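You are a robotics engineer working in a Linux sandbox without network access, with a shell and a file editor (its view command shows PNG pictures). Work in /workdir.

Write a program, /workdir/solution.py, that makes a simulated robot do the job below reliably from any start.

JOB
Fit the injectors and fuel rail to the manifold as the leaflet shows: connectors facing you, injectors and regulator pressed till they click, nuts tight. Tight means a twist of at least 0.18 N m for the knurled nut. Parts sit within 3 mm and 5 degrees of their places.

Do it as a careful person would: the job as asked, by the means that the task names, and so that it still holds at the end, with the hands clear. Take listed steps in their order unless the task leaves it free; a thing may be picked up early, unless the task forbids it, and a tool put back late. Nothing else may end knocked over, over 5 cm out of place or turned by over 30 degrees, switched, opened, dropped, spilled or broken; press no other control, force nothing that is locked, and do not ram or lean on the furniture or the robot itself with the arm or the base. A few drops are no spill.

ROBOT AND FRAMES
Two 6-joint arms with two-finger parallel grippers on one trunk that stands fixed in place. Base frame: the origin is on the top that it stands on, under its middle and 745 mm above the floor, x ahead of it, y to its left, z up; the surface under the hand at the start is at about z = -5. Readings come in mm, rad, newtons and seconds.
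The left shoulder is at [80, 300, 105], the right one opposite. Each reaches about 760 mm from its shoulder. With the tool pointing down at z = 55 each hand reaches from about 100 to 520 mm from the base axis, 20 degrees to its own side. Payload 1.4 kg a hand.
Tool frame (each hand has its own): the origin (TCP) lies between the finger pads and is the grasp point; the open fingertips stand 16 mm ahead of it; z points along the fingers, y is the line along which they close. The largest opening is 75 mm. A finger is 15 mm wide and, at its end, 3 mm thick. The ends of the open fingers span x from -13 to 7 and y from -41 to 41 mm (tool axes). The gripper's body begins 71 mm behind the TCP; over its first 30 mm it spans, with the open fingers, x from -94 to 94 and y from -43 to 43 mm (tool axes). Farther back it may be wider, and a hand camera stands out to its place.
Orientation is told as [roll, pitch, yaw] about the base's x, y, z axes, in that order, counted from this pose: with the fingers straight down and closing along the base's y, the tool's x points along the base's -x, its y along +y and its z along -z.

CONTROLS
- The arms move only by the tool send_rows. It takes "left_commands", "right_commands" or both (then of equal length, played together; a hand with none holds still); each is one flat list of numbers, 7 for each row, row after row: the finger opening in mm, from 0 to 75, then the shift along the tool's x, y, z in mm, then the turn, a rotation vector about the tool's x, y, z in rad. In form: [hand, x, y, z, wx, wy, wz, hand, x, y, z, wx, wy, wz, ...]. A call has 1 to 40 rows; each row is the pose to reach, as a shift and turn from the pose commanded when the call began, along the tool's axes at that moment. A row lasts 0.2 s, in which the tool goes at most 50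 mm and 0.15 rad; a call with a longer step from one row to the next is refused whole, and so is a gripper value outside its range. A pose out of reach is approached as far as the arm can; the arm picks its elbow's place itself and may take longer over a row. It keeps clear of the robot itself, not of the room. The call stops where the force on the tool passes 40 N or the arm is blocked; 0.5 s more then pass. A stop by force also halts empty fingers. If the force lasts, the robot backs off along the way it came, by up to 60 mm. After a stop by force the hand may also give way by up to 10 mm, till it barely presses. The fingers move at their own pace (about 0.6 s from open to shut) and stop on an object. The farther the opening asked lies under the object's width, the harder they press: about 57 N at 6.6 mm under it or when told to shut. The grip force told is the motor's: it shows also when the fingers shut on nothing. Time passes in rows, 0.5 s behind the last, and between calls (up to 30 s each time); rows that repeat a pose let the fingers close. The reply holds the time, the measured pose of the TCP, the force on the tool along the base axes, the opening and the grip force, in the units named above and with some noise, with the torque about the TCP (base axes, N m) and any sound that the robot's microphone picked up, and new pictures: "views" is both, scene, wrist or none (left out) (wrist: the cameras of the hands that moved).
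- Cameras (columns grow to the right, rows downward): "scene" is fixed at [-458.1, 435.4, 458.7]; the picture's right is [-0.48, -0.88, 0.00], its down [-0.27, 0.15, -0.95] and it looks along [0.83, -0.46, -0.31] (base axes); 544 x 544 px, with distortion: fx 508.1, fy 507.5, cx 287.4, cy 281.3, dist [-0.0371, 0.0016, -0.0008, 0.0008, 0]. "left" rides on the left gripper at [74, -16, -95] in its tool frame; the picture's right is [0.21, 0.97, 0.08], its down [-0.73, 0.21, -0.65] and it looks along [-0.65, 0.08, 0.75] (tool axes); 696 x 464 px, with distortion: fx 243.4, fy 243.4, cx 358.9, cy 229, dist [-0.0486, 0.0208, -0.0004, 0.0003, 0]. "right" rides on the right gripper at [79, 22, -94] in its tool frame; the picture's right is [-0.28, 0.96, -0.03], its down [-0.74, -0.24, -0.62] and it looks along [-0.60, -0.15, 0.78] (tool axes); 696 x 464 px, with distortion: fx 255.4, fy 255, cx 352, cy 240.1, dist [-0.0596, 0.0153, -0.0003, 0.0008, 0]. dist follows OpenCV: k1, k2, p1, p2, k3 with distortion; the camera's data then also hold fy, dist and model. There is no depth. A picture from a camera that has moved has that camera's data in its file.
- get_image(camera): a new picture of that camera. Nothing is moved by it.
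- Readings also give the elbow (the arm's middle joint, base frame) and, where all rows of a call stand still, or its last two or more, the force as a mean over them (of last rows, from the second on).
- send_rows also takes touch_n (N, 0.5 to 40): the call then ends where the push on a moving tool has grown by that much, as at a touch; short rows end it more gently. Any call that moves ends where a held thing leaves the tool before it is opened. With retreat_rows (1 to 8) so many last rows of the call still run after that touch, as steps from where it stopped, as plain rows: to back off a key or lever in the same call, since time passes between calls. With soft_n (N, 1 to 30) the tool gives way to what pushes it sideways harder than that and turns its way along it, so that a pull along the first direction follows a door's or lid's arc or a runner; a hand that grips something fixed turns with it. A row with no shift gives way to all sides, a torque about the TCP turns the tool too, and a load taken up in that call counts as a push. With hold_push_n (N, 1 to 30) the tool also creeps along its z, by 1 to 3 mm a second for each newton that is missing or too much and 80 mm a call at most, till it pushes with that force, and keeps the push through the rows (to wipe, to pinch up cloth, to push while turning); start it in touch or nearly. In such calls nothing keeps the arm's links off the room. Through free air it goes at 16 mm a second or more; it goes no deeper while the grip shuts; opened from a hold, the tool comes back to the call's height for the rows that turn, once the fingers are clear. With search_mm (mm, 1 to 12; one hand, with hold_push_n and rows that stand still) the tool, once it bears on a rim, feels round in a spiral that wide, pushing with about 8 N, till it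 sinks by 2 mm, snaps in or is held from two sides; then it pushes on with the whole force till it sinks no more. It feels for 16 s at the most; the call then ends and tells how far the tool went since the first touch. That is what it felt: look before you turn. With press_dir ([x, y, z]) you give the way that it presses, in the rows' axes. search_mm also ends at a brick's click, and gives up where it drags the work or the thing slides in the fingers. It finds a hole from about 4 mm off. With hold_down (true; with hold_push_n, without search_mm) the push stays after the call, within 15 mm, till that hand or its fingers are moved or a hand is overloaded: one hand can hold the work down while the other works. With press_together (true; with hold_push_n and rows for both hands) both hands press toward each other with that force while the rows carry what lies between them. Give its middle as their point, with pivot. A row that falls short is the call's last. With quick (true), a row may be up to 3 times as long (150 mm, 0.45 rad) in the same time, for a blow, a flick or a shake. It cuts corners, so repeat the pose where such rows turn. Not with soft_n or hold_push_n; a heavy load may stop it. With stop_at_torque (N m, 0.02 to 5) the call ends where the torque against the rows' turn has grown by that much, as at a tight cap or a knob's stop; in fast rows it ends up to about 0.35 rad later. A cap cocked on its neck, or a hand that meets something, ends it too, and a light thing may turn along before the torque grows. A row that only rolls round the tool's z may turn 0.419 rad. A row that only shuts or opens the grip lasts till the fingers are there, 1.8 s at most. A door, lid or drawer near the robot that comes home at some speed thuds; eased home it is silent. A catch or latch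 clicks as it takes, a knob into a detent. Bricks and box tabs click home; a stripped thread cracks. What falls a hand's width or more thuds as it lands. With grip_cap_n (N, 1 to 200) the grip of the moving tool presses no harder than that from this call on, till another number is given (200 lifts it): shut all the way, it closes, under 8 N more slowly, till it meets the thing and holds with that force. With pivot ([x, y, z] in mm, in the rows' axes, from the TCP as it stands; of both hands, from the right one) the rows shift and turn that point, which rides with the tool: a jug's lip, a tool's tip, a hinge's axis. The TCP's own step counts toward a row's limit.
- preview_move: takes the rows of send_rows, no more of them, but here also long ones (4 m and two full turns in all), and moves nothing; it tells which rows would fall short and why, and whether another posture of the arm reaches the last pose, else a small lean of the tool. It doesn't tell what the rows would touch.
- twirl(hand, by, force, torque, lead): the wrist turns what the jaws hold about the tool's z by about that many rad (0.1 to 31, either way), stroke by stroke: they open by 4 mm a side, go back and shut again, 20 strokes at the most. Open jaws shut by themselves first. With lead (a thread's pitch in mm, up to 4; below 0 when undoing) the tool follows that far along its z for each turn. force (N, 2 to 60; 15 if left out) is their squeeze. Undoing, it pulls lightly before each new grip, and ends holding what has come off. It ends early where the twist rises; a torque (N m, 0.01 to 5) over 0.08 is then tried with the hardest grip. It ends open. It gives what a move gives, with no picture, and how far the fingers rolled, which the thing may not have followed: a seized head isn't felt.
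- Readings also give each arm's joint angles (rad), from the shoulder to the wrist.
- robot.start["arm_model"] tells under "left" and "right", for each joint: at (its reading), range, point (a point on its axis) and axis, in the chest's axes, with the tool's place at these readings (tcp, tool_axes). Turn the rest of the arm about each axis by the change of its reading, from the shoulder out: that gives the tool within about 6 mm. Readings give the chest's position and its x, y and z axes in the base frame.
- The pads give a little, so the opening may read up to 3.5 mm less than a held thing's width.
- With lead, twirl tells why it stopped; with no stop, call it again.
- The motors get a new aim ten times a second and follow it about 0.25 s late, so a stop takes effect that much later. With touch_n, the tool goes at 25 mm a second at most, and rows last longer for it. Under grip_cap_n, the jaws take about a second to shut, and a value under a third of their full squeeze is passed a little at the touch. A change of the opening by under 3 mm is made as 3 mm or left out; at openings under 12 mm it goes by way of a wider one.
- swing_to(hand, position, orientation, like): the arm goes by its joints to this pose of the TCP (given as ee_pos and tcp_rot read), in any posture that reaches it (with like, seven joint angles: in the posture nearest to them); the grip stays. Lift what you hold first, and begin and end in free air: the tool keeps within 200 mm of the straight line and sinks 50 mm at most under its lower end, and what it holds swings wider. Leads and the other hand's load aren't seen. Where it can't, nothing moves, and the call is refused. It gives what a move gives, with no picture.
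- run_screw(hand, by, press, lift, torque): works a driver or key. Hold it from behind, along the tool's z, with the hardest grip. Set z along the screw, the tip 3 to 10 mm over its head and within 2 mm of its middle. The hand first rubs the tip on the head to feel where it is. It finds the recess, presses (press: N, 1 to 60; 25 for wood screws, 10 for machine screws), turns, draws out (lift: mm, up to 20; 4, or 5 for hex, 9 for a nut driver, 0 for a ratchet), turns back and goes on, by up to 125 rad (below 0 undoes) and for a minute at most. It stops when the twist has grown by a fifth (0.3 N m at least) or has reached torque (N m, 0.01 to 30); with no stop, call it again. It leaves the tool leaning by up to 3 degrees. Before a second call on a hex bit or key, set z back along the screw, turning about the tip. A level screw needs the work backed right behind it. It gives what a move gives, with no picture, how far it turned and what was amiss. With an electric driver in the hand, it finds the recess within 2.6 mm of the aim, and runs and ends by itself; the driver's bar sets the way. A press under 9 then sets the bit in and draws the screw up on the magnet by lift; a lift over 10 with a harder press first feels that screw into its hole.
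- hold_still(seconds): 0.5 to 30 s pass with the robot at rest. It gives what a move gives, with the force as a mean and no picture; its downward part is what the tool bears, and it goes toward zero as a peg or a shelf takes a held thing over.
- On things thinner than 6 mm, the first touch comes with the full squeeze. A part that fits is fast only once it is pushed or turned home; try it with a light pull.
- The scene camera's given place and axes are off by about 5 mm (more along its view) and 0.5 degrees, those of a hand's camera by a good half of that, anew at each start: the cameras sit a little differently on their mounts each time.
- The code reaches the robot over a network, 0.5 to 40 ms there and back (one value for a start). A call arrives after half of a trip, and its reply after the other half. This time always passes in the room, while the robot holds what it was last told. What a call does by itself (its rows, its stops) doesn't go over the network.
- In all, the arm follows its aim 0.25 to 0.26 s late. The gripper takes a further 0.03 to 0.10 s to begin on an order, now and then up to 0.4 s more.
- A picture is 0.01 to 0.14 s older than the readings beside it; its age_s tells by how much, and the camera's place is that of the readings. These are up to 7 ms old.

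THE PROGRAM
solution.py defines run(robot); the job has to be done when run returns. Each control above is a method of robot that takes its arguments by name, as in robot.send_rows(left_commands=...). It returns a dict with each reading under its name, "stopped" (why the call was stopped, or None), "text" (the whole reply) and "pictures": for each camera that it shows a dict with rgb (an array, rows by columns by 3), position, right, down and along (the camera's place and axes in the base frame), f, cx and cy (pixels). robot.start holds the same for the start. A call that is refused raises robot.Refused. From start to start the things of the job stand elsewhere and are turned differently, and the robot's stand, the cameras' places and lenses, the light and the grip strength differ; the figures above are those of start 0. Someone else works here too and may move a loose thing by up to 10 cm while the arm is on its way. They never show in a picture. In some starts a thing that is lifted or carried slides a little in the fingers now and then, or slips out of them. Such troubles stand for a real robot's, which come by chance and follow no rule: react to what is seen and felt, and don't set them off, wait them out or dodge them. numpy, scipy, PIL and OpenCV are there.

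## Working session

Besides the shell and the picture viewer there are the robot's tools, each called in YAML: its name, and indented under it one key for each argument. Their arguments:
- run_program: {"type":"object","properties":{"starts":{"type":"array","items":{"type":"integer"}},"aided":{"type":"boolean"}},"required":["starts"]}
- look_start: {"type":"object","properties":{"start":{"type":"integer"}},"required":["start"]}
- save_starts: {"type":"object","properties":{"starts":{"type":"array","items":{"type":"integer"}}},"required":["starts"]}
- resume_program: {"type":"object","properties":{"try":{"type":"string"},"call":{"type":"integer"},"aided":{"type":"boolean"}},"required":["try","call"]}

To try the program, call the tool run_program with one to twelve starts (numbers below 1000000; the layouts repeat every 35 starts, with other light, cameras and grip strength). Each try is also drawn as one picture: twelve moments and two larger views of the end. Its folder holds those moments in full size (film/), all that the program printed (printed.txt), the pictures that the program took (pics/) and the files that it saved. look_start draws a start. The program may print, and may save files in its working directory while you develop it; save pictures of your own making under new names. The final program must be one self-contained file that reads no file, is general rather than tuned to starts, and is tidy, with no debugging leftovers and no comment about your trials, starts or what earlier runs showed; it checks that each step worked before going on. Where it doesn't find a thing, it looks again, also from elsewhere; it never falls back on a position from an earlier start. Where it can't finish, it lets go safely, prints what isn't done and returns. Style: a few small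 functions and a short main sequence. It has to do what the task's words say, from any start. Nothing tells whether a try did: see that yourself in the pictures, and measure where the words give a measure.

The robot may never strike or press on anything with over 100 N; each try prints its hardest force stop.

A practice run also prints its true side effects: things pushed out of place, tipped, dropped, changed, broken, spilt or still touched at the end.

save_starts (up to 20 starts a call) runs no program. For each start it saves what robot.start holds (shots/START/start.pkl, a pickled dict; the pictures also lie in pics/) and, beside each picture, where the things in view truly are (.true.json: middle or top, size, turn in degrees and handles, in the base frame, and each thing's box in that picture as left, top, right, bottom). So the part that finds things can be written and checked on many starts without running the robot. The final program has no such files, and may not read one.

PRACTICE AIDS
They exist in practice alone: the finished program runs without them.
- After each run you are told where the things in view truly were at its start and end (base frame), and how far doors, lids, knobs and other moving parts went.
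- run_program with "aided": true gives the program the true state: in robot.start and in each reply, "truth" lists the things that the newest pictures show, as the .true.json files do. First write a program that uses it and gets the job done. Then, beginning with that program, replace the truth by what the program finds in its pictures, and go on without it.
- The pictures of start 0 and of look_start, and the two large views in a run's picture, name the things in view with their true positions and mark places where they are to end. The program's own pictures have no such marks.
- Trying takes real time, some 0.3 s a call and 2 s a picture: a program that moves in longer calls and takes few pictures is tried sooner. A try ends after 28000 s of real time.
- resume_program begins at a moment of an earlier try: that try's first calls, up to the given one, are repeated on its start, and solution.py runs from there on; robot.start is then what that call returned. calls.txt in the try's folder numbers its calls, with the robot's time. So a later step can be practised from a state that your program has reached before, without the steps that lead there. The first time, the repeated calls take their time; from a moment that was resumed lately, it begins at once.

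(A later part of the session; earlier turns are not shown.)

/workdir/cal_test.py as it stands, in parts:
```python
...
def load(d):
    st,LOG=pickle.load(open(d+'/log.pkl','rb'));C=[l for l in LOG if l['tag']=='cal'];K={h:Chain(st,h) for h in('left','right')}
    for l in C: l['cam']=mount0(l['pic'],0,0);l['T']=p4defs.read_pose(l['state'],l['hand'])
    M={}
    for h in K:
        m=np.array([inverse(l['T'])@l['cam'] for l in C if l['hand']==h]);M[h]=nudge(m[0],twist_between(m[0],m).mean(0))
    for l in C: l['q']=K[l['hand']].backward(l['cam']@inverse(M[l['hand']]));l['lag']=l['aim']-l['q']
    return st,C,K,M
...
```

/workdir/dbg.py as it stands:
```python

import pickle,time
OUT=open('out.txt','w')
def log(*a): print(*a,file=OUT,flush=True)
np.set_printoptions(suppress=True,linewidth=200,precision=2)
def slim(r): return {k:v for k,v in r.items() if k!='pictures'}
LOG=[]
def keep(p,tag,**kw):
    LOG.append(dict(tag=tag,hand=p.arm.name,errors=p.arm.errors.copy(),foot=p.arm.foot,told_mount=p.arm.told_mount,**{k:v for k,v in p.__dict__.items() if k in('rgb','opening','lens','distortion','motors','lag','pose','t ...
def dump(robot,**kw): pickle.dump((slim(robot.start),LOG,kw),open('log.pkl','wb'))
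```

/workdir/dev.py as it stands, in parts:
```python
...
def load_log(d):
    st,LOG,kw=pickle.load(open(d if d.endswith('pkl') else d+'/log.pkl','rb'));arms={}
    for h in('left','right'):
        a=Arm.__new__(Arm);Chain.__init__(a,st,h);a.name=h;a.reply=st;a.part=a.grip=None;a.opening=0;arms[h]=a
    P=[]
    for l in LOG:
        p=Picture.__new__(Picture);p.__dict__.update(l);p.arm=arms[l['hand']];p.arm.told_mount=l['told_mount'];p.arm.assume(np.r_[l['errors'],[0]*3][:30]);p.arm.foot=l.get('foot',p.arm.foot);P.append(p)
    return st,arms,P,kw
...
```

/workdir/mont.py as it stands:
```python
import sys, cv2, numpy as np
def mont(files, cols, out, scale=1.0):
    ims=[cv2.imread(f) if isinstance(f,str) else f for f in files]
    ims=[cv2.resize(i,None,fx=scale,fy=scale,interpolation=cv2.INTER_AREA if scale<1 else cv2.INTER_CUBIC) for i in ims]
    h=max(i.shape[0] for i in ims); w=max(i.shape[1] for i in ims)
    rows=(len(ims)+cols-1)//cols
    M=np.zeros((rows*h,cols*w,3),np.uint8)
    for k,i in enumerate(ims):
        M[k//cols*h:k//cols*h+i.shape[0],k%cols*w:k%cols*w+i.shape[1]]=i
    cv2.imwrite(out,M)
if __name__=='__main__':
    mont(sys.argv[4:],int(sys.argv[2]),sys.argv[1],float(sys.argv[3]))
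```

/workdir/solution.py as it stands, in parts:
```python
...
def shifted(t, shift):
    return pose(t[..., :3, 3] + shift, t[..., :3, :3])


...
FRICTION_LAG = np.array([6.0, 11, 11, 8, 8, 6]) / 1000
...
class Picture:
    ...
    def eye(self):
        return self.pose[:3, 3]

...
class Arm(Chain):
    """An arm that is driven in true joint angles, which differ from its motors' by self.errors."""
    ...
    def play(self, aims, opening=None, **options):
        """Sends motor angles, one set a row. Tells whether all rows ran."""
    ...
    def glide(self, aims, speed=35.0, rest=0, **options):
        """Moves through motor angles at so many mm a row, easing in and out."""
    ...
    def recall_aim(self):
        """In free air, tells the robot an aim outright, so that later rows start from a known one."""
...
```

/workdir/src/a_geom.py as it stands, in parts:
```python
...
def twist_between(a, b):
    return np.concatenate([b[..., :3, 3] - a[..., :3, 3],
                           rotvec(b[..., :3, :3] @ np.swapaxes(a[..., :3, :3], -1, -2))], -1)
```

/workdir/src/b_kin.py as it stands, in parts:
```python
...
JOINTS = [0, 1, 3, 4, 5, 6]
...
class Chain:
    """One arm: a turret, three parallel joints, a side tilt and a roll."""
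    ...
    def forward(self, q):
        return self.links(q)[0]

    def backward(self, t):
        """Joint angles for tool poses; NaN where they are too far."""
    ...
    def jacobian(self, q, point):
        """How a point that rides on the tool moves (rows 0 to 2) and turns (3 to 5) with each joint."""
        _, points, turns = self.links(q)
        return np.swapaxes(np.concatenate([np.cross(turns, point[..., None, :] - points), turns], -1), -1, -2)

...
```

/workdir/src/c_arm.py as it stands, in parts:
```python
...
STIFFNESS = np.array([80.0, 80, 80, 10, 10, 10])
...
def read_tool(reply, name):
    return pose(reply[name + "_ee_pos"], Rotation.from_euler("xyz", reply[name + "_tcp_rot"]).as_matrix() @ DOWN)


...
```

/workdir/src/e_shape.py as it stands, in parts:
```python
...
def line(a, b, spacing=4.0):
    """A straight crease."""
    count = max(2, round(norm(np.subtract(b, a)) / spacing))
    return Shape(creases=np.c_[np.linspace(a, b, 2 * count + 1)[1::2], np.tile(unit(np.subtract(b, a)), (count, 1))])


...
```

run_program:
  starts: [0,3]
  aided: true

```text
start 0: the program ran to its end; ended at 165 s after 154 calls; force stops 0; side effects: none; picture: runs/012_start0/film.png
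truly, at the start (base frame, mm): injector seal middle [333.0, 358.0, 0.0], turned 176.0 degrees; injector seal middle [126.0, 192.0, 0.0], turned 102.0 degrees; injector seal middle [185.0, 193.0, 0.0], turned 114.0 degrees; injector seal middle [415.0, -319.0, 0.0], turned -49.0 degrees; fuel rail middle [306.0, -70.0, 20.0], turned -78.0 degrees; rail spacer middle [252.0, -164.0, 30.0], turned 75.0 degrees; rail spacer middle [637.0, -324.0, 30.0], turned -104.0 degrees; orange injector middle [373.0, 116.0, 10.0], turned 101.0 degrees; orange injector middle [305.0, 146.0, 5.0], turned -57.0 degrees; orange injector middle [207.0, 115.0, 5.0], turned 143.0 degrees; orange injector middle [465.0, 182.0, 5.0], turned -74.0 degrees; knurled nut middle [514.0, 337.0, 3.0], turned 77.0 degrees; knurled nut middle [470.0, -247.0, 3.0], turned -52.0 degrees; pressure regulator middle [530.0, -444.0, 15.0], turned 3.0 degrees; injector stand middle [377.0, 227.0, 10.0], turned -79.0 degrees; regulator stand middle [364.0, -390.0, 6.0], turned -20.0 degrees
truly, at the end (base frame, mm): injector seal middle [333.0, 358.0, 0.0], turned 176.0 degrees; injector seal middle [126.0, 192.0, 0.0], turned 102.0 degrees; injector seal middle [185.0, 193.0, 0.0], turned 114.0 degrees; injector seal middle [415.0, -319.0, 0.0], turned -49.0 degrees; fuel rail middle [306.0, -70.0, 20.0], turned -78.0 degrees; rail spacer middle [252.0, -164.0, 30.0], turned 75.0 degrees; rail spacer middle [637.0, -324.0, 30.0], turned -104.0 degrees; orange injector middle [373.0, 116.0, 10.0], turned 101.0 degrees; orange injector middle [305.0, 146.0, 5.0], turned -57.0 degrees; orange injector middle [207.0, 115.0, 5.0], turned 143.0 degrees; orange injector middle [465.0, 182.0, 5.0], turned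 -74.0 degrees; knurled nut middle [514.0, 337.0, 3.0], turned 77.0 degrees; pressure regulator middle [530.0, -444.0, 15.0], turned 3.0 degrees; regulator stand middle [364.0, -390.0, 6.0], turned -20.0 degrees; leaflet middle [670.0, -68.0, 118.0], turned -76.0 degrees; injector stand middle [377.0, 227.0, 10.0], turned -79.0 degrees

start 3: the program ran to its end; ended at 163 s after 154 calls; force stops 0; side effects: none; picture: runs/012_start3/film.png
truly, at the start (base frame, mm): injector seal middle [496.0, 181.0, 0.0], turned 42.0 degrees; injector seal middle [313.0, 237.0, 0.0], turned 61.0 degrees; injector seal middle [155.0, 363.0, 0.0], turned 7.0 degrees; injector seal middle [568.0, 234.0, 0.0], turned 5.0 degrees; fuel rail middle [297.0, -23.0, 19.0], turned -118.0 degrees; rail spacer middle [181.0, -243.0, 26.0], turned 171.0 degrees; rail spacer middle [335.0, -210.0, 26.0], turned -171.0 degrees; orange injector middle [410.0, 450.0, 4.0], turned 41.0 degrees; orange injector middle [268.0, 318.0, 4.0], turned -71.0 degrees; orange injector middle [324.0, 208.0, 4.0], turned -84.0 degrees; orange injector middle [615.0, 360.0, 4.0], turned 136.0 degrees; knurled nut middle [427.0, -317.0, 2.0], turned 8.0 degrees; knurled nut middle [156.0, -186.0, 2.0], turned -130.0 degrees; injector stand middle [432.0, 246.0, 14.0], turned -107.0 degrees; leaflet middle [640.0, -39.0, 134.0], turned -93.0 degrees
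truly, at the end (base frame, mm): injector seal middle [496.0, 181.0, 0.0], turned 42.0 degrees; injector seal middle [313.0, 237.0, 0.0], turned 61.0 degrees; injector seal middle [155.0, 363.0, 0.0], turned 7.0 degrees; injector seal middle [568.0, 234.0, 0.0], turned 5.0 degrees; fuel rail middle [297.0, -23.0, 19.0], turned -118.0 degrees; rail spacer middle [181.0, -243.0, 26.0], turned 171.0 degrees; rail spacer middle [335.0, -210.0, 26.0], turned -171.0 degrees; orange injector middle [410.0, 450.0, 4.0], turned 41.0 degrees; orange injector middle [268.0, 318.0, 4.0], turned -71.0 degrees; orange injector middle [324.0, 208.0, 4.0], turned -84.0 degrees; orange injector middle [615.0, 360.0, 4.0], turned 136.0 degrees; knurled nut middle [427.0, -317.0, 2.0], turned 8.0 degrees; knurled nut middle [156.0, -186.0, 2.0], turned -130.0 degrees; injector stand middle [432.0, 246.0, 14.0], turned -107.0 degrees; leaflet middle [640.0, -39.0, 134.0], turned -93.0 degrees; leaflet middle [618.0, 705.0, 134.0], turned 173.0 degrees
```

```bash
cd /workdir && python3 - <<'E'
import pickle,numpy as np
np.set_printoptions(suppress=True,linewidth=220,precision=1)
D=pickle.load(open('runs/012_start0/d.pkl','rb'))
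for h,k,w,b,aim,m,wt,f in D[:15]: print(k,'want',(w-b)*1e3,'err',(m-w)*1e3,'lag',(aim-m)*1e3)
for s in(0,3):
  D=pickle.load(open(f'runs/012_start{s}/d.pkl','rb'))
  for i in range(0,len(D),24):
    d=D[i:i+24];mv=np.array([x[5]-x[3] for x in d])*1e3;lag=np.array([x[4]-x[5] for x in d])*1e3
    up=np.array([np.median(lag[mv[:,j]>.7,j]) for j in range(6)]);dn=np.array([np.median(lag[mv[:,j]<-.7,j]) for j in range(6)]);sd=np.array([np.std(lag[mv[:,j]>.7,j]) for j in range(6)])
    print(s,d[0][0],'L',(up-dn)/2,'b',(up+dn)/2,'sd',sd,'wt',d[0][6][1:4])
E
```

```text
0 want [ 12.8  25.2 -27.9  16.1  11.   11.8] err [-2.6 -0.4  6.1 -3.   3.6 -0.5] lag [  8.6  11.4 -17.1  11.    4.4   6.5]
1 want [ 2.6  0.4 -6.1  3.  -3.6  0.5] err [ 3.6 -0.3 -0.   0.9 -1.6  1.5] lag [  2.4   7.7 -11.    7.1  -6.4   3.1]
2 want [-3.6  0.3  0.  -0.9  1.6 -1.5] err [ 3.4 -0.3 -0.   0.9 -1.7  1.3] lag [  2.6   7.7 -11.    7.1  -6.3   3.3]
3 want [-10.3  20.9  -4.7 -16.8  -0.9  -7.6] err [ 1.8 -0.3 -0.2  1.  -6.3 -0.1] lag [ -7.8  11.3 -10.8  -9.   -1.4  -5.9]
4 want [-1.8  0.3  0.2 -1.   6.3  0.1] err [-0.1  2.7 -4.  -1.1  1.6  1.8] lag [-5.9  3.3  7.6 -6.6  6.4 -0.1]
5 want [ 0.1 -2.7  4.   1.1 -1.6 -1.8] err [-1.2  2.7 -3.9 -1.2  1.1  0.7] lag [-4.8  3.3  7.6 -6.6  6.9  0.9]
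6 want [ -0.2 -15.1  -3.   20.5  -1.7  -2.1] err [ 1.1  5.3  4.1 -3.8 -2.  -1.8] lag [ -3.8 -16.3 -15.1  11.8  -6.   -4.2]
7 want [-1.1 -5.3 -4.1  3.8  2.   1.8] err [-0.9  5.9 -0.7  4.5 -0.5  2. ] lag [ -5.  -16.9 -10.3   3.5   8.5   4. ]
8 want [ 0.9 -5.9  0.7 -4.5  0.5 -2. ] err [-2.   5.8 -0.7  4.5 -0.9  0.9] lag [ -3.8 -16.8 -10.3   3.5   8.9   5. ]
9 want [-17.9  -6.5  16.2 -19.3  -6.7 -19.3] err [ 0.4 -0.8 13.1 -6.7 -0.2  2.2] lag [ -6.4 -10.2  -2.1  -1.3  -7.8  -8.2]
10 want [ -0.4   0.8 -13.1   6.7   0.2  -2.2] err [-0.3  1.9  5.7  2.   2.3  3.4] lag [ -3.9   8.4 -16.7   6.    1.   -9.4]
11 want [ 0.3 -1.9 -5.7 -2.  -2.3 -3.4] err [-0.5  1.9  5.3  2.4  2.2  3.2] lag [ -3.7   8.4 -16.3   5.6   1.1  -9.2]
12 want [ 16.6 -25.6  26.1 -10.1   3.9  11.6] err [-2.   8.9  1.1 -0.5  6.7 -2.7] lag [  8.  -19.9   9.9  -7.5   1.3   8.7]
13 want [ 2.  -8.9 -1.1  0.5 -6.7  2.7] err [1.1 1.  0.8 0.8 1.2 1.1] lag [  4.8 -12.  -11.6   5.   -9.2   4.9]
14 want [-1.1 -1.  -0.8 -0.8 -1.2 -1.1] err [0.9 1.  0.8 0.8 1.1 0.9] lag [  5.1 -12.  -11.6   5.   -9.1   5.1]
0 right L [ 4.3 11.1  8.9  4.9  5.4  4.8] b [-0.6 -2.7 -2.   0.1 -1.  -1. ] sd [3.8 9.7 9.4 3.7 2.6 6.4] wt [9.2 5.1 0.6]
0 right L [4.  8.3 8.  3.7 5.3 5.6] b [-0.5 -0.7 -1.3 -2.1 -0.7 -1.2] sd [3.6 6.9 9.1 2.9 1.9 4.5] wt [3.9 4.7 0.1]
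0 right L [ 3.6 13.9  9.5  3.4  5.3  5.7] b [-0.3 -2.9  3.3 -7.1  1.6  0. ] sd [1.7 9.7 2.6 9.2 2.6 1.3] wt [9.1 5.7 1.3]
0 left L [ 4.1 11.8  6.   4.   6.4  3.6] b [-1.3  1.  -3.4  1.2 -0.4 -0.3] sd [2.9 7.6 4.3 6.1 2.6 2.5] wt [9.1 5.1 0.6]
0 left L [3.6 8.8 9.7 5.9 6.2 4.1] b [ 2.   0.5 -1.8 -1.5 -2.9  3.1] sd [4.4 2.  6.8 3.  2.1 5. ] wt [3.9 4.7 0.1]
0 left L [ 4.6 13.8  8.   5.2  5.3  4.5] b [-0.4 -0.3 -2.6 -2.7  0.4 -0.6] sd [1.9 2.2 3.8 4.5 4.7 5.4] wt [8.8 5.7 1.3]
3 right L [ 3.9 11.4  9.8  5.8  4.8  4.9] b [ 0.  -2.7  2.5 -3.  -0.4 -0.2] sd [ 2.5 13.5  7.2  7.1  3.4  1.8] wt [9.2 5.1 0.6]
3 right L [5.2 9.4 9.3 6.1 3.7 7. ] b [ 0.4  3.  -4.1  0.8 -1.1 -0.5] sd [ 2.6  2.2 12.   2.5  3.3  3.6] wt [3.9 4.7 0.1]
3 right L [ 3.5 12.3  9.2  5.1  4.3  4.1] b [-1.6 -1.8 -1.8  0.   0.  -1.3] sd [ 2.6 12.5  4.4  3.9  5.   3.7] wt [9.1 5.7 1.3]
3 left L [3.4 9.9 8.1 5.6 4.8 4.2] b [ 1.7  1.1 -4.5  2.1  0.6  3. ] sd [1.2 2.4 9.7 5.2 3.2 1.7] wt [9.1 5.1 0.6]
3 left L [2.5 8.5 8.7 4.4 4.8 3.4] b [-0.2 -0.5 -2.4 -0.4 -1.   1.3] sd [2.2 2.8 2.2 2.7 2.1 1.1] wt [3.9 4.7 0.1]
3 left L [ 3.2 13.9  9.5  7.1  4.4  3.7] b [-1.1 -0.6 -3.4  1.1 -1.2 -0.6] sd [3.2 6.5 7.6 5.8 6.  2.6] wt [8.8 5.7 1.3]
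```

```bash
cd /workdir && cat > p8.py <<'E'
def run(robot):
    D=[];h='right'
    a=Arm(robot,h);a.glide([a.aim-[0,.25,0,0,0,0]],opening=0);a.recall_aim()
    q0=np.array([0.0,.5,1.35,.9,1.57,0]);a.glide([q0]);a.recall_aim()
    def go(tag,rows): a.play(rows);D.append((tag,a.aim-q0,a.motors-q0,a.reply[h+'_ft_force'],a.reply[h+'_torque']))
    for k in np.r_[np.arange(0,35),np.arange(35,-35,-1),np.arange(-35,10)]: go('all',[q0+k/1000])
    for j in range(6):
        b=a.aim.copy()
        for k in np.r_[np.arange(0,20),np.arange(20,-20 if j in(1,2) else -8,-1)]: go(j,[b+np.eye(6)[j]*k/1000])
    rng=np.random.default_rng(0)
    for mode in range(4):
      for k in range(10):
        w=q0+rng.normal(size=6)*.015;b=a.aim
        if mode==0: rows=[w+FRICTION_LAG*(2-i/10)*(-1)**i for i in range(16)]+[w]
        if mode==1: rows=[w+FRICTION_LAG*(2-i/20)*(-1)**(i//2) for i in range(32)]+[w]
        if mode==2: rows=np.r_[[w-4*FRICTION_LAG]*2,np.linspace(w-4*FRICTION_LAG,w,16)]
        if mode==3: rows=np.r_[[w-6*FRICTION_LAG]*2,np.linspace(w-6*FRICTION_LAG,w,6)]
        go('m%d'%mode,rows)
    pickle.dump(D,open('d.pkl','wb'))
E
cat src/*.py dbg.py p8.py > solution.py
```

```text
(no output)
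```

run_program:
  starts: [0]
  aided: true

```text
start 0: the program crashed; ended at 458 s after 487 calls; force stops 0; side effects: none; picture: runs/013_start0/film.png
truly, at the start (base frame, mm): injector seal middle [333.0, 358.0, 0.0], turned 176.0 degrees; injector seal middle [126.0, 192.0, 0.0], turned 102.0 degrees; injector seal middle [185.0, 193.0, 0.0], turned 114.0 degrees; injector seal middle [415.0, -319.0, 0.0], turned -49.0 degrees; fuel rail middle [306.0, -70.0, 20.0], turned -78.0 degrees; rail spacer middle [252.0, -164.0, 30.0], turned 75.0 degrees; rail spacer middle [637.0, -324.0, 30.0], turned -104.0 degrees; orange injector middle [373.0, 116.0, 10.0], turned 101.0 degrees; orange injector middle [305.0, 146.0, 5.0], turned -57.0 degrees; orange injector middle [207.0, 115.0, 5.0], turned 143.0 degrees; orange injector middle [465.0, 182.0, 5.0], turned -74.0 degrees; knurled nut middle [514.0, 337.0, 3.0], turned 77.0 degrees; knurled nut middle [470.0, -247.0, 3.0], turned -52.0 degrees; pressure regulator middle [530.0, -444.0, 15.0], turned 3.0 degrees; injector stand middle [377.0, 227.0, 10.0], turned -79.0 degrees; regulator stand middle [364.0, -390.0, 6.0], turned -20.0 degrees
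truly, at the end (base frame, mm): injector seal middle [333.0, 358.0, 0.0], turned 176.0 degrees; injector seal middle [126.0, 192.0, 0.0], turned 102.0 degrees; injector seal middle [185.0, 193.0, 0.0], turned 114.0 degrees; injector seal middle [415.0, -319.0, 0.0], turned -49.0 degrees; fuel rail middle [306.0, -70.0, 20.0], turned -78.0 degrees; rail spacer middle [252.0, -164.0, 30.0], turned 75.0 degrees; rail spacer middle [637.0, -324.0, 30.0], turned -104.0 degrees; orange injector middle [373.0, 116.0, 10.0], turned 101.0 degrees; orange injector middle [305.0, 146.0, 5.0], turned -57.0 degrees; orange injector middle [207.0, 115.0, 5.0], turned 143.0 degrees; orange injector middle [465.0, 182.0, 5.0], turned -74.0 degrees; knurled nut middle [514.0, 337.0, 3.0], turned 77.0 degrees; knurled nut middle [470.0, -247.0, 3.0], turned -52.0 degrees; pressure regulator middle [530.0, -444.0, 15.0], turned 3.0 degrees; injector stand middle [377.0, 227.0, 10.0], turned -79.0 degrees; regulator stand middle [364.0, -390.0, 6.0], turned -20.0 degrees
Traceback (most recent call last):
  File "solution.py", line 955, in run
    go('m%d'%mode,rows)
    ~~^^^^^^^^^^^^^^^^^
  File "solution.py", line 942, in go
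    def go(tag,rows): a.play(rows);D.append((tag,a.aim-q0,a.motors-q0,a.reply[h+'_ft_force'],a.reply[h+'_torque']))
                      ~~~~~~^^^^^^
  File "solution.py", line 294, in play
    self.reply = self.robot.send_rows(**{self.name + "_commands": rows.ravel().tolist()}, **options)
                 ~~~~~~~~~~~~~~~~~~~~^^^^^^^^^^^^^^^^^^^^^^^^^^^^^^^^^^^^^^^^^^^^^^^^^^^^^^^^^^^^^^^
Refused: row 1 steps farther than a row can; nothing moved
```

```bash
cd /workdir && sed -i 's|rows=np.r_\[\[w-6\*FRICTION_LAG\]\*2|rows=np.r_[[w-2*FRICTION_LAG],[w-6*FRICTION_LAG]*2|; s|rows=np.r_\[\[w-4\*FRICTION_LAG\]\*2|rows=np.r_[[w-FRICTION_LAG],[w-4*FRICTION_LAG]*2|; s|        go(.m%d.%mode,rows)|&;pickle.dump(D,open("d.pkl","wb"))|' p8.py && cat src/*.py dbg.py p8.py > solution.py
```

```text
(no output)
```

run_program:
  starts: [0]
  aided: true

```text
start 0: the program ran to its end; ended at 526 s after 506 calls; force stops 0; side effects: none; picture: runs/014_start0/film.png
truly, at the start (base frame, mm): injector seal middle [333.0, 358.0, 0.0], turned 176.0 degrees; injector seal middle [126.0, 192.0, 0.0], turned 102.0 degrees; injector seal middle [185.0, 193.0, 0.0], turned 114.0 degrees; injector seal middle [415.0, -319.0, 0.0], turned -49.0 degrees; fuel rail middle [306.0, -70.0, 20.0], turned -78.0 degrees; rail spacer middle [252.0, -164.0, 30.0], turned 75.0 degrees; rail spacer middle [637.0, -324.0, 30.0], turned -104.0 degrees; orange injector middle [373.0, 116.0, 10.0], turned 101.0 degrees; orange injector middle [305.0, 146.0, 5.0], turned -57.0 degrees; orange injector middle [207.0, 115.0, 5.0], turned 143.0 degrees; orange injector middle [465.0, 182.0, 5.0], turned -74.0 degrees; knurled nut middle [514.0, 337.0, 3.0], turned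 77.0 degrees; knurled nut middle [470.0, -247.0, 3.0], turned -52.0 degrees; pressure regulator middle [530.0, -444.0, 15.0], turned 3.0 degrees; injector stand middle [377.0, 227.0, 10.0], turned -79.0 degrees; regulator stand middle [364.0, -390.0, 6.0], turned -20.0 degrees
truly, at the end (base frame, mm): injector seal middle [333.0, 358.0, 0.0], turned 176.0 degrees; injector seal middle [126.0, 192.0, 0.0], turned 102.0 degrees; injector seal middle [185.0, 193.0, 0.0], turned 114.0 degrees; injector seal middle [415.0, -319.0, 0.0], turned -49.0 degrees; fuel rail middle [306.0, -70.0, 20.0], turned -78.0 degrees; rail spacer middle [252.0, -164.0, 30.0], turned 75.0 degrees; rail spacer middle [637.0, -324.0, 30.0], turned -104.0 degrees; orange injector middle [373.0, 116.0, 10.0], turned 101.0 degrees; orange injector middle [305.0, 146.0, 5.0], turned -57.0 degrees; orange injector middle [207.0, 115.0, 5.0], turned 143.0 degrees; orange injector middle [465.0, 182.0, 5.0], turned -74.0 degrees; knurled nut middle [514.0, 337.0, 3.0], turned 77.0 degrees; knurled nut middle [470.0, -247.0, 3.0], turned -52.0 degrees; pressure regulator middle [530.0, -444.0, 15.0], turned 3.0 degrees; injector stand middle [377.0, 227.0, 10.0], turned -79.0 degrees; regulator stand middle [364.0, -390.0, 6.0], turned -20.0 degrees
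```

```bash
cd /workdir; python3 - <<'E'
from dev import *
D=pickle.load(open('runs/014_start0/d.pkl','rb'));ims=[]
for tag in('all',None):
  for j in range(6):
    d=[x for x in D if x[0]==(tag or j)];a=np.array([x[1][j] for x in d])*1e3;m=np.array([x[2][j] for x in d])*1e3
    im=np.full((260,260,3),255,np.uint8);f=lambda a,m:(int(130+a*3.4),int(130-m*3.4))
    for g in range(-30,31,10): cv2.line(im,f(g,-38),f(g,38),(225,)*3);cv2.line(im,f(-38,g),f(38,g),(225,)*3)
    cv2.line(im,f(-38,-38),f(38,38),(180,)*3)
    for k in range(len(a)-1): cv2.line(im,f(a[k],m[k]),f(a[k+1],m[k+1]),(0,0,200) if a[k+1]>a[k] else (200,0,0),1,cv2.LINE_AA)
    ims.append(im)
mont(ims,6,'v/a.png')
for m in range(4):
    l=np.array([x[1]-x[2] for x in D if x[0]=='m%d'%m])*1e3;print(m,l.mean(0),l.std(0))
E
```

```text
0 [ -1.67   7.32 -12.82   5.11  -1.87   0.85] [1.97 2.84 5.57 3.28 1.25 1.56]
1 [ -2.41   5.54 -13.06   6.59  -1.61  -0.77] [0.46 1.98 3.57 3.51 0.81 1.66]
2 [ 3.05 21.8  -9.48 14.56  4.67  4.5 ] [1.22 1.19 3.11 1.85 2.49 1.84]
3 [ 2.63 20.31 -4.33 13.72  6.34  5.02] [1.61 3.39 5.54 4.18 2.31 1.92]
```

View /workdir/v/a.png

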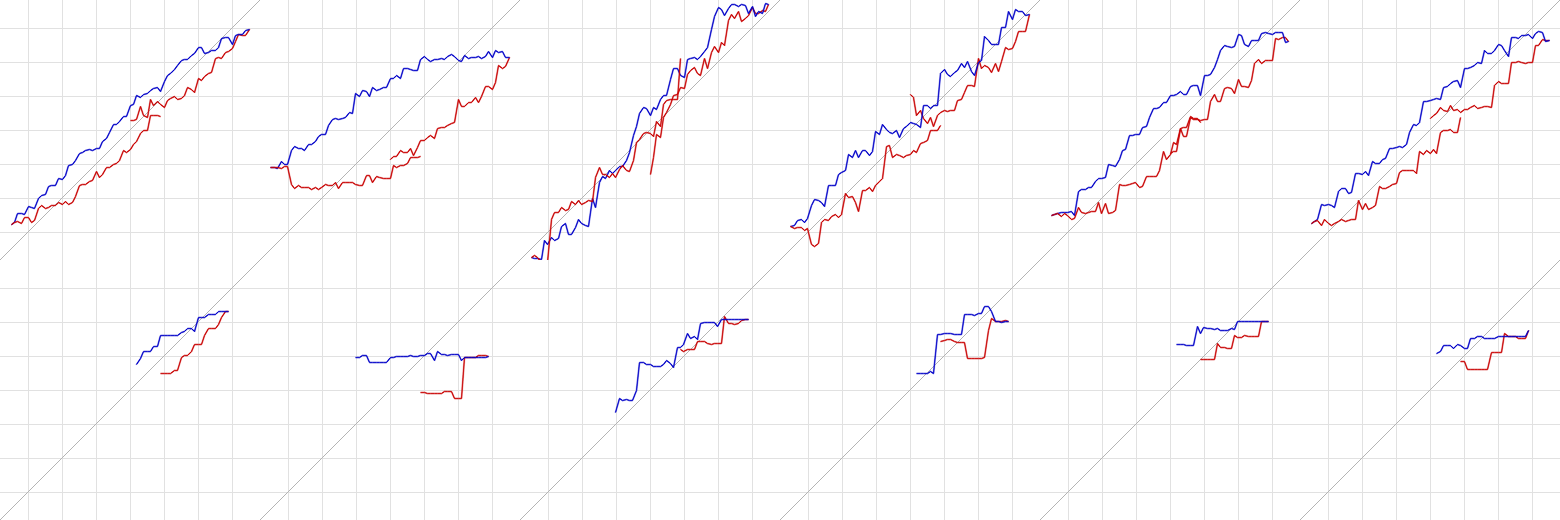

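```bash
cd /workdir && python3 - <<'E'
from dev import *
np.set_printoptions(precision=1)
st,L=pickle.load(open('runs/008_start2/log.pkl','rb'))[:2]
E=[];F=[]
for l in L:
    h=l['hand'];c=Chain(st,h);s=l['state'];q=np.array(s[h+'_joint angles'])[JOINTS]
    E.append((c.backward(read_tool(s,h))-q)*1e3);F.append(twist_between(c.forward(q),read_tool(s,h))*[1,1,1,1e3,1e3,1e3])
print(np.std(E,0),np.mean(E,0),np.std(F,0));print(s[h+'_joint angles'],s[h+'_ee_pos'],s[h+'_tcp_rot'],l['pic']['position'],l['pic']['along'])
D=pickle.load(open('runs/014_start0/d.pkl','rb'))
for x in [x for x in D if x[0]==3]: print(x[1]*1e3,x[2]*1e3,x[3])
E
```

```text
[0.8 0.8 1.1 1.  0.9 0.9] [ 0.  -0.1  0.4 -0.3 -0.3 -0.2] [0.1 0.2 0.3 0.9 0.9 0.9]
[0.108, 0.105, 0.0, 1.407, 1.449, 1.58, -0.002] [347.1, -270.3, 197.6] [-0.009, -0.182, 0.11] [ 251.7 -266.3  274.4] [ 0.8 -0.1 -0.6]
[  2. -10. -10.   9.   9.   9.] [ 5.2 -0.3 -6.3 14.3  9.2  8.5] [0.2, 0.1, 0.0]
[  2. -10. -10.  10.   9.   9.] [ 5.9 -0.3 -6.7 14.7  9.5  9.2] [0.0, 0.5, 0.2]
[  2. -10. -10.  11.   9.   9.] [ 5.4  0.1 -7.3 14.9  9.3  8.7] [1.5, 0.1, -0.4]
[  2. -10. -10.  12.   9.   9.] [ 5.4  0.1 -7.3 14.9  9.3  8.7] [1.0, 0.5, 0.3]
[  2. -10. -10.  13.   9.   9.] [ 5.7 -1.8 -7.8 14.3  9.4  9. ] [1.2, 0.1, 0.8]
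[  2. -10. -10.  14.   9.   9.] [ 5.7 -1.8 -7.5 13.9  9.4  9. ] [1.9, 0.1, -0.4]
[  2. -10. -10.  15.   9.   9.] [ 5.7 -1.8 -7.5 13.9  9.4  9. ] [0.6, -0.2, 0.1]
[  2. -10. -10.  16.   9.   9.] [ 5.7 -1.8 -7.5 13.9  9.4  9. ] [1.6, 0.1, 0.7]
[  2. -10. -10.  17.   9.   9.] [ 8.  -7.   3.3  9.4 11.6  9.3] [-1.4, -0.6, -1.7]
[  2. -10. -10.  18.   9.   9.] [ 6.2 -7.9  4.2  9.3  9.6  9.4] [-0.5, 0.5, -0.1]
[  2. -10. -10.  19.   9.   9.] [ 6.2 -7.9  4.2  9.3  9.6  9.4] [0.3, -0.2, -0.7]
[  2. -10. -10.  20.   9.   9.] [ 6.2 -7.9  4.2  9.3  9.6  9.4] [-1.1, -0.7, 0.1]
[  2. -10. -10.  21.   9.   9.] [ 6.2 -7.9  4.2  9.3  9.6  9.4] [0.0, -0.3, -0.4]
[  2. -10. -10.  22.   9.   9.] [ 6.2 -7.9  3.9  9.7  9.6  9.4] [0.9, 0.1, 0.6]
[  2. -10. -10.  23.   9.   9.] [ 5.2 -7.6  2.9 17.4  8.8  7.6] [-2.3, 0.2, -1.0]
[  2. -10. -10.  24.   9.   9.] [ 5.2 -6.9  0.6 20.9  8.8  7.6] [-1.4, -1.0, -0.3]
[  2. -10. -10.  25.   9.   9.] [ 5.2 -8.2  2.5 20.3  8.8  7.6] [-1.8, 0.4, -0.3]
[  2. -10. -10.  26.   9.   9.] [ 5.2 -8.2  2.5 20.3  8.8  7.6] [-1.4, 0.1, -1.4]
[  2. -10. -10.  27.   9.   9.] [ 5.2 -8.2  2.5 20.3  8.8  7.6] [-1.0, 0.0, -0.2]
[  2. -10. -10.  28.   9.   9.] [ 5.2 -7.7  1.9 20.5  8.8  7.6] [0.6, 0.1, -0.6]
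[  2. -10. -10.  29.   9.   9.] [ 5.2 -8.2  2.5 20.3  8.8  7.6] [-0.5, 0.1, -0.6]
[  2. -10. -10.  28.   9.   9.] [ 5.2 -8.2  2.5 20.3  8.8  7.6] [-0.8, -0.6, -0.4]
[  2. -10. -10.  27.   9.   9.] [ 5.6 -8.1  2.9 19.9  9.   8. ] [0.0, -0.7, -0.9]
[  2. -10. -10.  26.   9.   9.] [ 5.6 -8.2  2.5 20.3  9.   8. ] [-0.5, 0.9, -0.7]
[  2. -10. -10.  25.   9.   9.] [ 5.6 -8.2  2.5 20.3  9.   8. ] [-0.9, 0.7, -0.7]
[  2. -10. -10.  24.   9.   9.] [ 5.4 -7.2 -4.4 23.2  8.9  7.8] [-0.9, 0.4, -0.3]
[  2. -10. -10.  23.   9.   9.] [ 5.4 -6.8 -6.1 24.6  8.9  7.8] [-1.7, 0.1, -0.6]
[  2. -10. -10.  22.   9.   9.] [ 5.4 -6.8 -6.1 24.6  8.9  7.8] [-0.2, 0.8, -0.3]
[  2. -10. -10.  21.   9.   9.] [ 5.4 -7.5 -5.4 22.6  8.9  7.8] [0.6, 0.0, -0.3]
[  2. -10. -10.  20.   9.   9.] [ 5.4 -7.5 -5.4 22.6  8.9  7.8] [-0.5, -0.3, 0.0]
[  2. -10. -10.  19.   9.   9.] [ 5.2 -7.5 -4.6 21.8  8.8  7.6] [-1.0, -0.8, -0.4]
[  2. -10. -10.  18.   9.   9.] [ 5.4 -7.5 -5.  22.2  8.9  7.8] [-0.3, 0.4, -0.8]
[  2. -10. -10.  17.   9.   9.] [ 5.4 -7.5 -5.  22.2  8.9  7.8] [-0.5, 0.2, -0.3]
[  2. -10. -10.  16.   9.   9.] [ 5.4 -7.5 -5.  22.2  8.9  7.8] [-1.5, 1.3, -0.5]
[  2. -10. -10.  15.   9.   9.] [ 5.4 -6.6 -7.  16.3  9.   7.8] [0.0, 0.2, 0.7]
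[  2. -10. -10.  14.   9.   9.] [ 5.4 -6.6 -7.  16.3  9.   7.8] [0.4, 0.8, 0.1]
[  2. -10. -10.  13.   9.   9.] [ 5.4 -6.6 -7.  16.3  9.   7.8] [-0.2, -0.1, 0.3]
[  2. -10. -10.  12.   9.   9.] [ 5.6 -6.6 -7.4 16.7  9.1  8. ] [0.9, 0.3, 0.8]
[  2. -10. -10.  11.   9.   9.] [ 5.6 -6.6 -7.4 16.7  9.1  8. ] [0.8, 0.4, 0.4]
[  2. -10. -10.  10.   9.   9.] [ 5.6 -6.6 -7.4 16.7  9.1  8. ] [-0.8, 0.7, 0.4]
[  2. -10. -10.   9.   9.   9.] [ 5.9 -6.6 -7.  16.3  9.2  8.2] [-0.1, -0.1, 0.2]
[  2. -10. -10.   8.   9.   9.] [ 5.9 -6.6 -7.  16.3  9.2  8.2] [-0.2, -0.5, -0.6]
[  2. -10. -10.   7.   9.   9.] [ 4.9 -7.6 -1.7  4.9  8.9  7.3] [-0.2, 0.4, -0.6]
[  2. -10. -10.   6.   9.   9.] [ 5.4 -7.6 -2.1  5.3  9.   7.8] [1.1, 0.3, 0.7]
[  2. -10. -10.   5.   9.   9.] [ 5.2 -7.6 -1.7  4.9  8.9  7.5] [1.1, 0.2, -0.1]
[  2. -10. -10.   4.   9.   9.] [ 5.2 -7.6 -1.7  4.9  8.9  7.5] [1.2, -0.7, 0.2]
[  2. -10. -10.   3.   9.   9.] [ 5.2 -7.6 -1.7  4.9  8.9  7.5] [1.0, 0.2, -0.2]
[  2. -10. -10.   2.   9.   9.] [ 5.2 -7.6 -1.7  4.9  8.9  7.5] [0.7, -0.2, 0.7]
```

```bash
cd /workdir && cat > p8.py <<'E'
def run(robot):
    D=[];h='right'
    a=Arm(robot,h);a.glide([a.aim-[0,.25,0,0,0,0]],opening=0);a.recall_aim()
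    q0=np.array([0.0,.5,1.35,.9,1.57,0]);a.glide([q0]);a.recall_aim()
    def rec(tag): D.append((tag,a.aim-q0,a.motors-q0,a.reply[h+'_ft_force'],a.reply[h+'_torque'],a.reply['text']));pickle.dump(D,open('d.pkl','wb'))
    for k in np.r_[np.arange(0,25),np.arange(25,-25,-1)]: a.aim=q0+k/1000;a.recall_aim();rec('all')
    b=a.aim.copy()
    for k in np.r_[np.arange(0,25),np.arange(25,-1,-1)]: a.aim=b+np.eye(6)[3]*k/1000;a.recall_aim();rec('s4')
    for k in np.r_[np.arange(0,25),np.arange(25,-1,-1)]: a.play([b+np.eye(6)[3]*k/1000]*10);rec('r4')
    T=a.forward(a.aim)
    for j in range(3):
        for k in np.r_[np.arange(0,24),np.arange(24,-1,-1)]: a.play([a.backward(shifted(T,np.eye(3)[j]*k*.4))]);rec('xyz'[j])
    a.recall_aim();rec('end')
E
cat src/*.py dbg.py p8.py > solution.py
```

```text
(no output)
```

run_program:
  starts: [0]
  aided: true

```text
start 0: the program ran to its end; ended at 337 s after 329 calls; force stops 0; side effects: none; picture: runs/015_start0/film.png
truly, at the start (base frame, mm): injector seal middle [333.0, 358.0, 0.0], turned 176.0 degrees; injector seal middle [126.0, 192.0, 0.0], turned 102.0 degrees; injector seal middle [185.0, 193.0, 0.0], turned 114.0 degrees; injector seal middle [415.0, -319.0, 0.0], turned -49.0 degrees; fuel rail middle [306.0, -70.0, 20.0], turned -78.0 degrees; rail spacer middle [252.0, -164.0, 30.0], turned 75.0 degrees; rail spacer middle [637.0, -324.0, 30.0], turned -104.0 degrees; orange injector middle [373.0, 116.0, 10.0], turned 101.0 degrees; orange injector middle [305.0, 146.0, 5.0], turned -57.0 degrees; orange injector middle [207.0, 115.0, 5.0], turned 143.0 degrees; orange injector middle [465.0, 182.0, 5.0], turned -74.0 degrees; knurled nut middle [514.0, 337.0, 3.0],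 turned 77.0 degrees; knurled nut middle [470.0, -247.0, 3.0], turned -52.0 degrees; pressure regulator middle [530.0, -444.0, 15.0], turned 3.0 degrees; injector stand middle [377.0, 227.0, 10.0], turned -79.0 degrees; regulator stand middle [364.0, -390.0, 6.0], turned -20.0 degrees
truly, at the end (base frame, mm): injector seal middle [333.0, 358.0, 0.0], turned 176.0 degrees; injector seal middle [126.0, 192.0, 0.0], turned 102.0 degrees; injector seal middle [185.0, 193.0, 0.0], turned 114.0 degrees; injector seal middle [415.0, -319.0, 0.0], turned -49.0 degrees; fuel rail middle [306.0, -70.0, 20.0], turned -78.0 degrees; rail spacer middle [252.0, -164.0, 30.0], turned 75.0 degrees; rail spacer middle [637.0, -324.0, 30.0], turned -104.0 degrees; orange injector middle [373.0, 116.0, 10.0], turned 101.0 degrees; orange injector middle [305.0, 146.0, 5.0], turned -57.0 degrees; orange injector middle [207.0, 115.0, 5.0], turned 143.0 degrees; orange injector middle [465.0, 182.0, 5.0], turned -74.0 degrees; knurled nut middle [514.0, 337.0, 3.0], turned 77.0 degrees; knurled nut middle [470.0, -247.0, 3.0], turned -52.0 degrees; pressure regulator middle [530.0, -444.0, 15.0], turned 3.0 degrees; injector stand middle [377.0, 227.0, 10.0], turned -79.0 degrees; regulator stand middle [364.0, -390.0, 6.0], turned -20.0 degrees
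```

```bash
cd /workdir && cat >> dev.py <<'E'
def plot(series,w=390,h=260,lim=None,title=''):
    im=np.full((h,w,3),255,np.uint8);lo,hi=lim or (min(np.nanmin(s) for s in series),max(np.nanmax(s) for s in series));hi+=1e-9
    for s,c in zip(series,[(0,0,0),(0,0,220),(0,160,0),(220,0,0),(200,0,200),(0,160,200)]):
        p=np.c_[np.linspace(5,w-5,len(s)),h-8-(np.array(s)-lo)/(hi-lo)*(h-28)];cv2.polylines(im,[(p*16).astype(np.int32)],False,c,1,cv2.LINE_AA,4)
    cv2.putText(im,'%s %.2f..%.2f'%(title,lo,hi),(4,14),0,.45,(0,0,0),1,cv2.LINE_AA);im[-1]=im[:,-1]=0;return im
E
python3 - <<'E'
from dev import *
D=pickle.load(open('runs/015_start0/d.pkl','rb'));ims=[];st=load_log('sv/0.pkl')[0];c=Chain(st,'right');q0=np.array([0.0,.5,1.35,.9,1.57,0])
for tag in('all','s4','r4'):
  d=[x for x in D if x[0]==tag];a=np.array([x[1] for x in d])*1e3;m=np.array([x[2] for x in d])*1e3
  est=np.array([c.jacobian(q0,c.forward(q0)[:3,3]).T@np.r_[np.array(x[3])/1000,x[4]]/STIFFNESS for x in d])*1e3
  for j in range(4): ims.append(plot([a[:,j],m[:,j]]+([m[:,j]-est[:,j]] if tag=='r4' else []),title=tag+' J%d'%(j+1)))
for j in range(3):
  d=[x for x in D if x[0]=='xyz'[j]];a=c.forward(q0+[x[1] for x in d])[:,:3,3];m=c.forward(q0+[x[2] for x in d])[:,:3,3]-a[0]
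  ims.append(plot([a[:,j]-a[0,j],*m.T],title='xyz'[j]))
mont(ims,4,'v/a.png');print([x for x in D if x[0]=='r4'][3][5][-900:])
E
```

```text
t: 108.0
left_ee_pos: [396.5, 294.4, 121.2]
left_tcp_rot: [-0.01, 0.009, 0.0]
left_ft_force: [0.3, 0.3, 0.0]
left_mean force: [0.05, -0.12, 0.0]
left_torque: [0.0, -0.01, -0.01]
left_gripper_width: 74.9
left_finger_force: 0.0
left_joint angles: [0.01, 0.433, 0.0, 1.312, 1.403, 1.56, 0.01]
left_elbow: [190.9, 299.0, 345.0]
right_ee_pos: [519.0, -306.6, 102.1]
right_tcp_rot: [0.012, -0.443, 0.002]
right_ft_force: [0.4, 0.2, 0.2]
right_mean force: [0.84, 0.01, 0.17]
right_torque: [-0.01, 0.02, 0.02]
right_gripper_width: 0.0
right_finger_force: 43.5
right_joint angles: [-0.021, 0.487, 0.0, 1.326, 0.885, 1.55, -0.021]
right_elbow: [203.0, -302.9, 338.0]
right joints allow a turn about the tool's z of: [2.094, -2.094]
chest position: [-0.1, 0.1, 105.0]
chest axes: [[1.0, 0.0, 0.0], [0.0, 1.0, 0.0], [0.0, 0.0, 1.0]]
```

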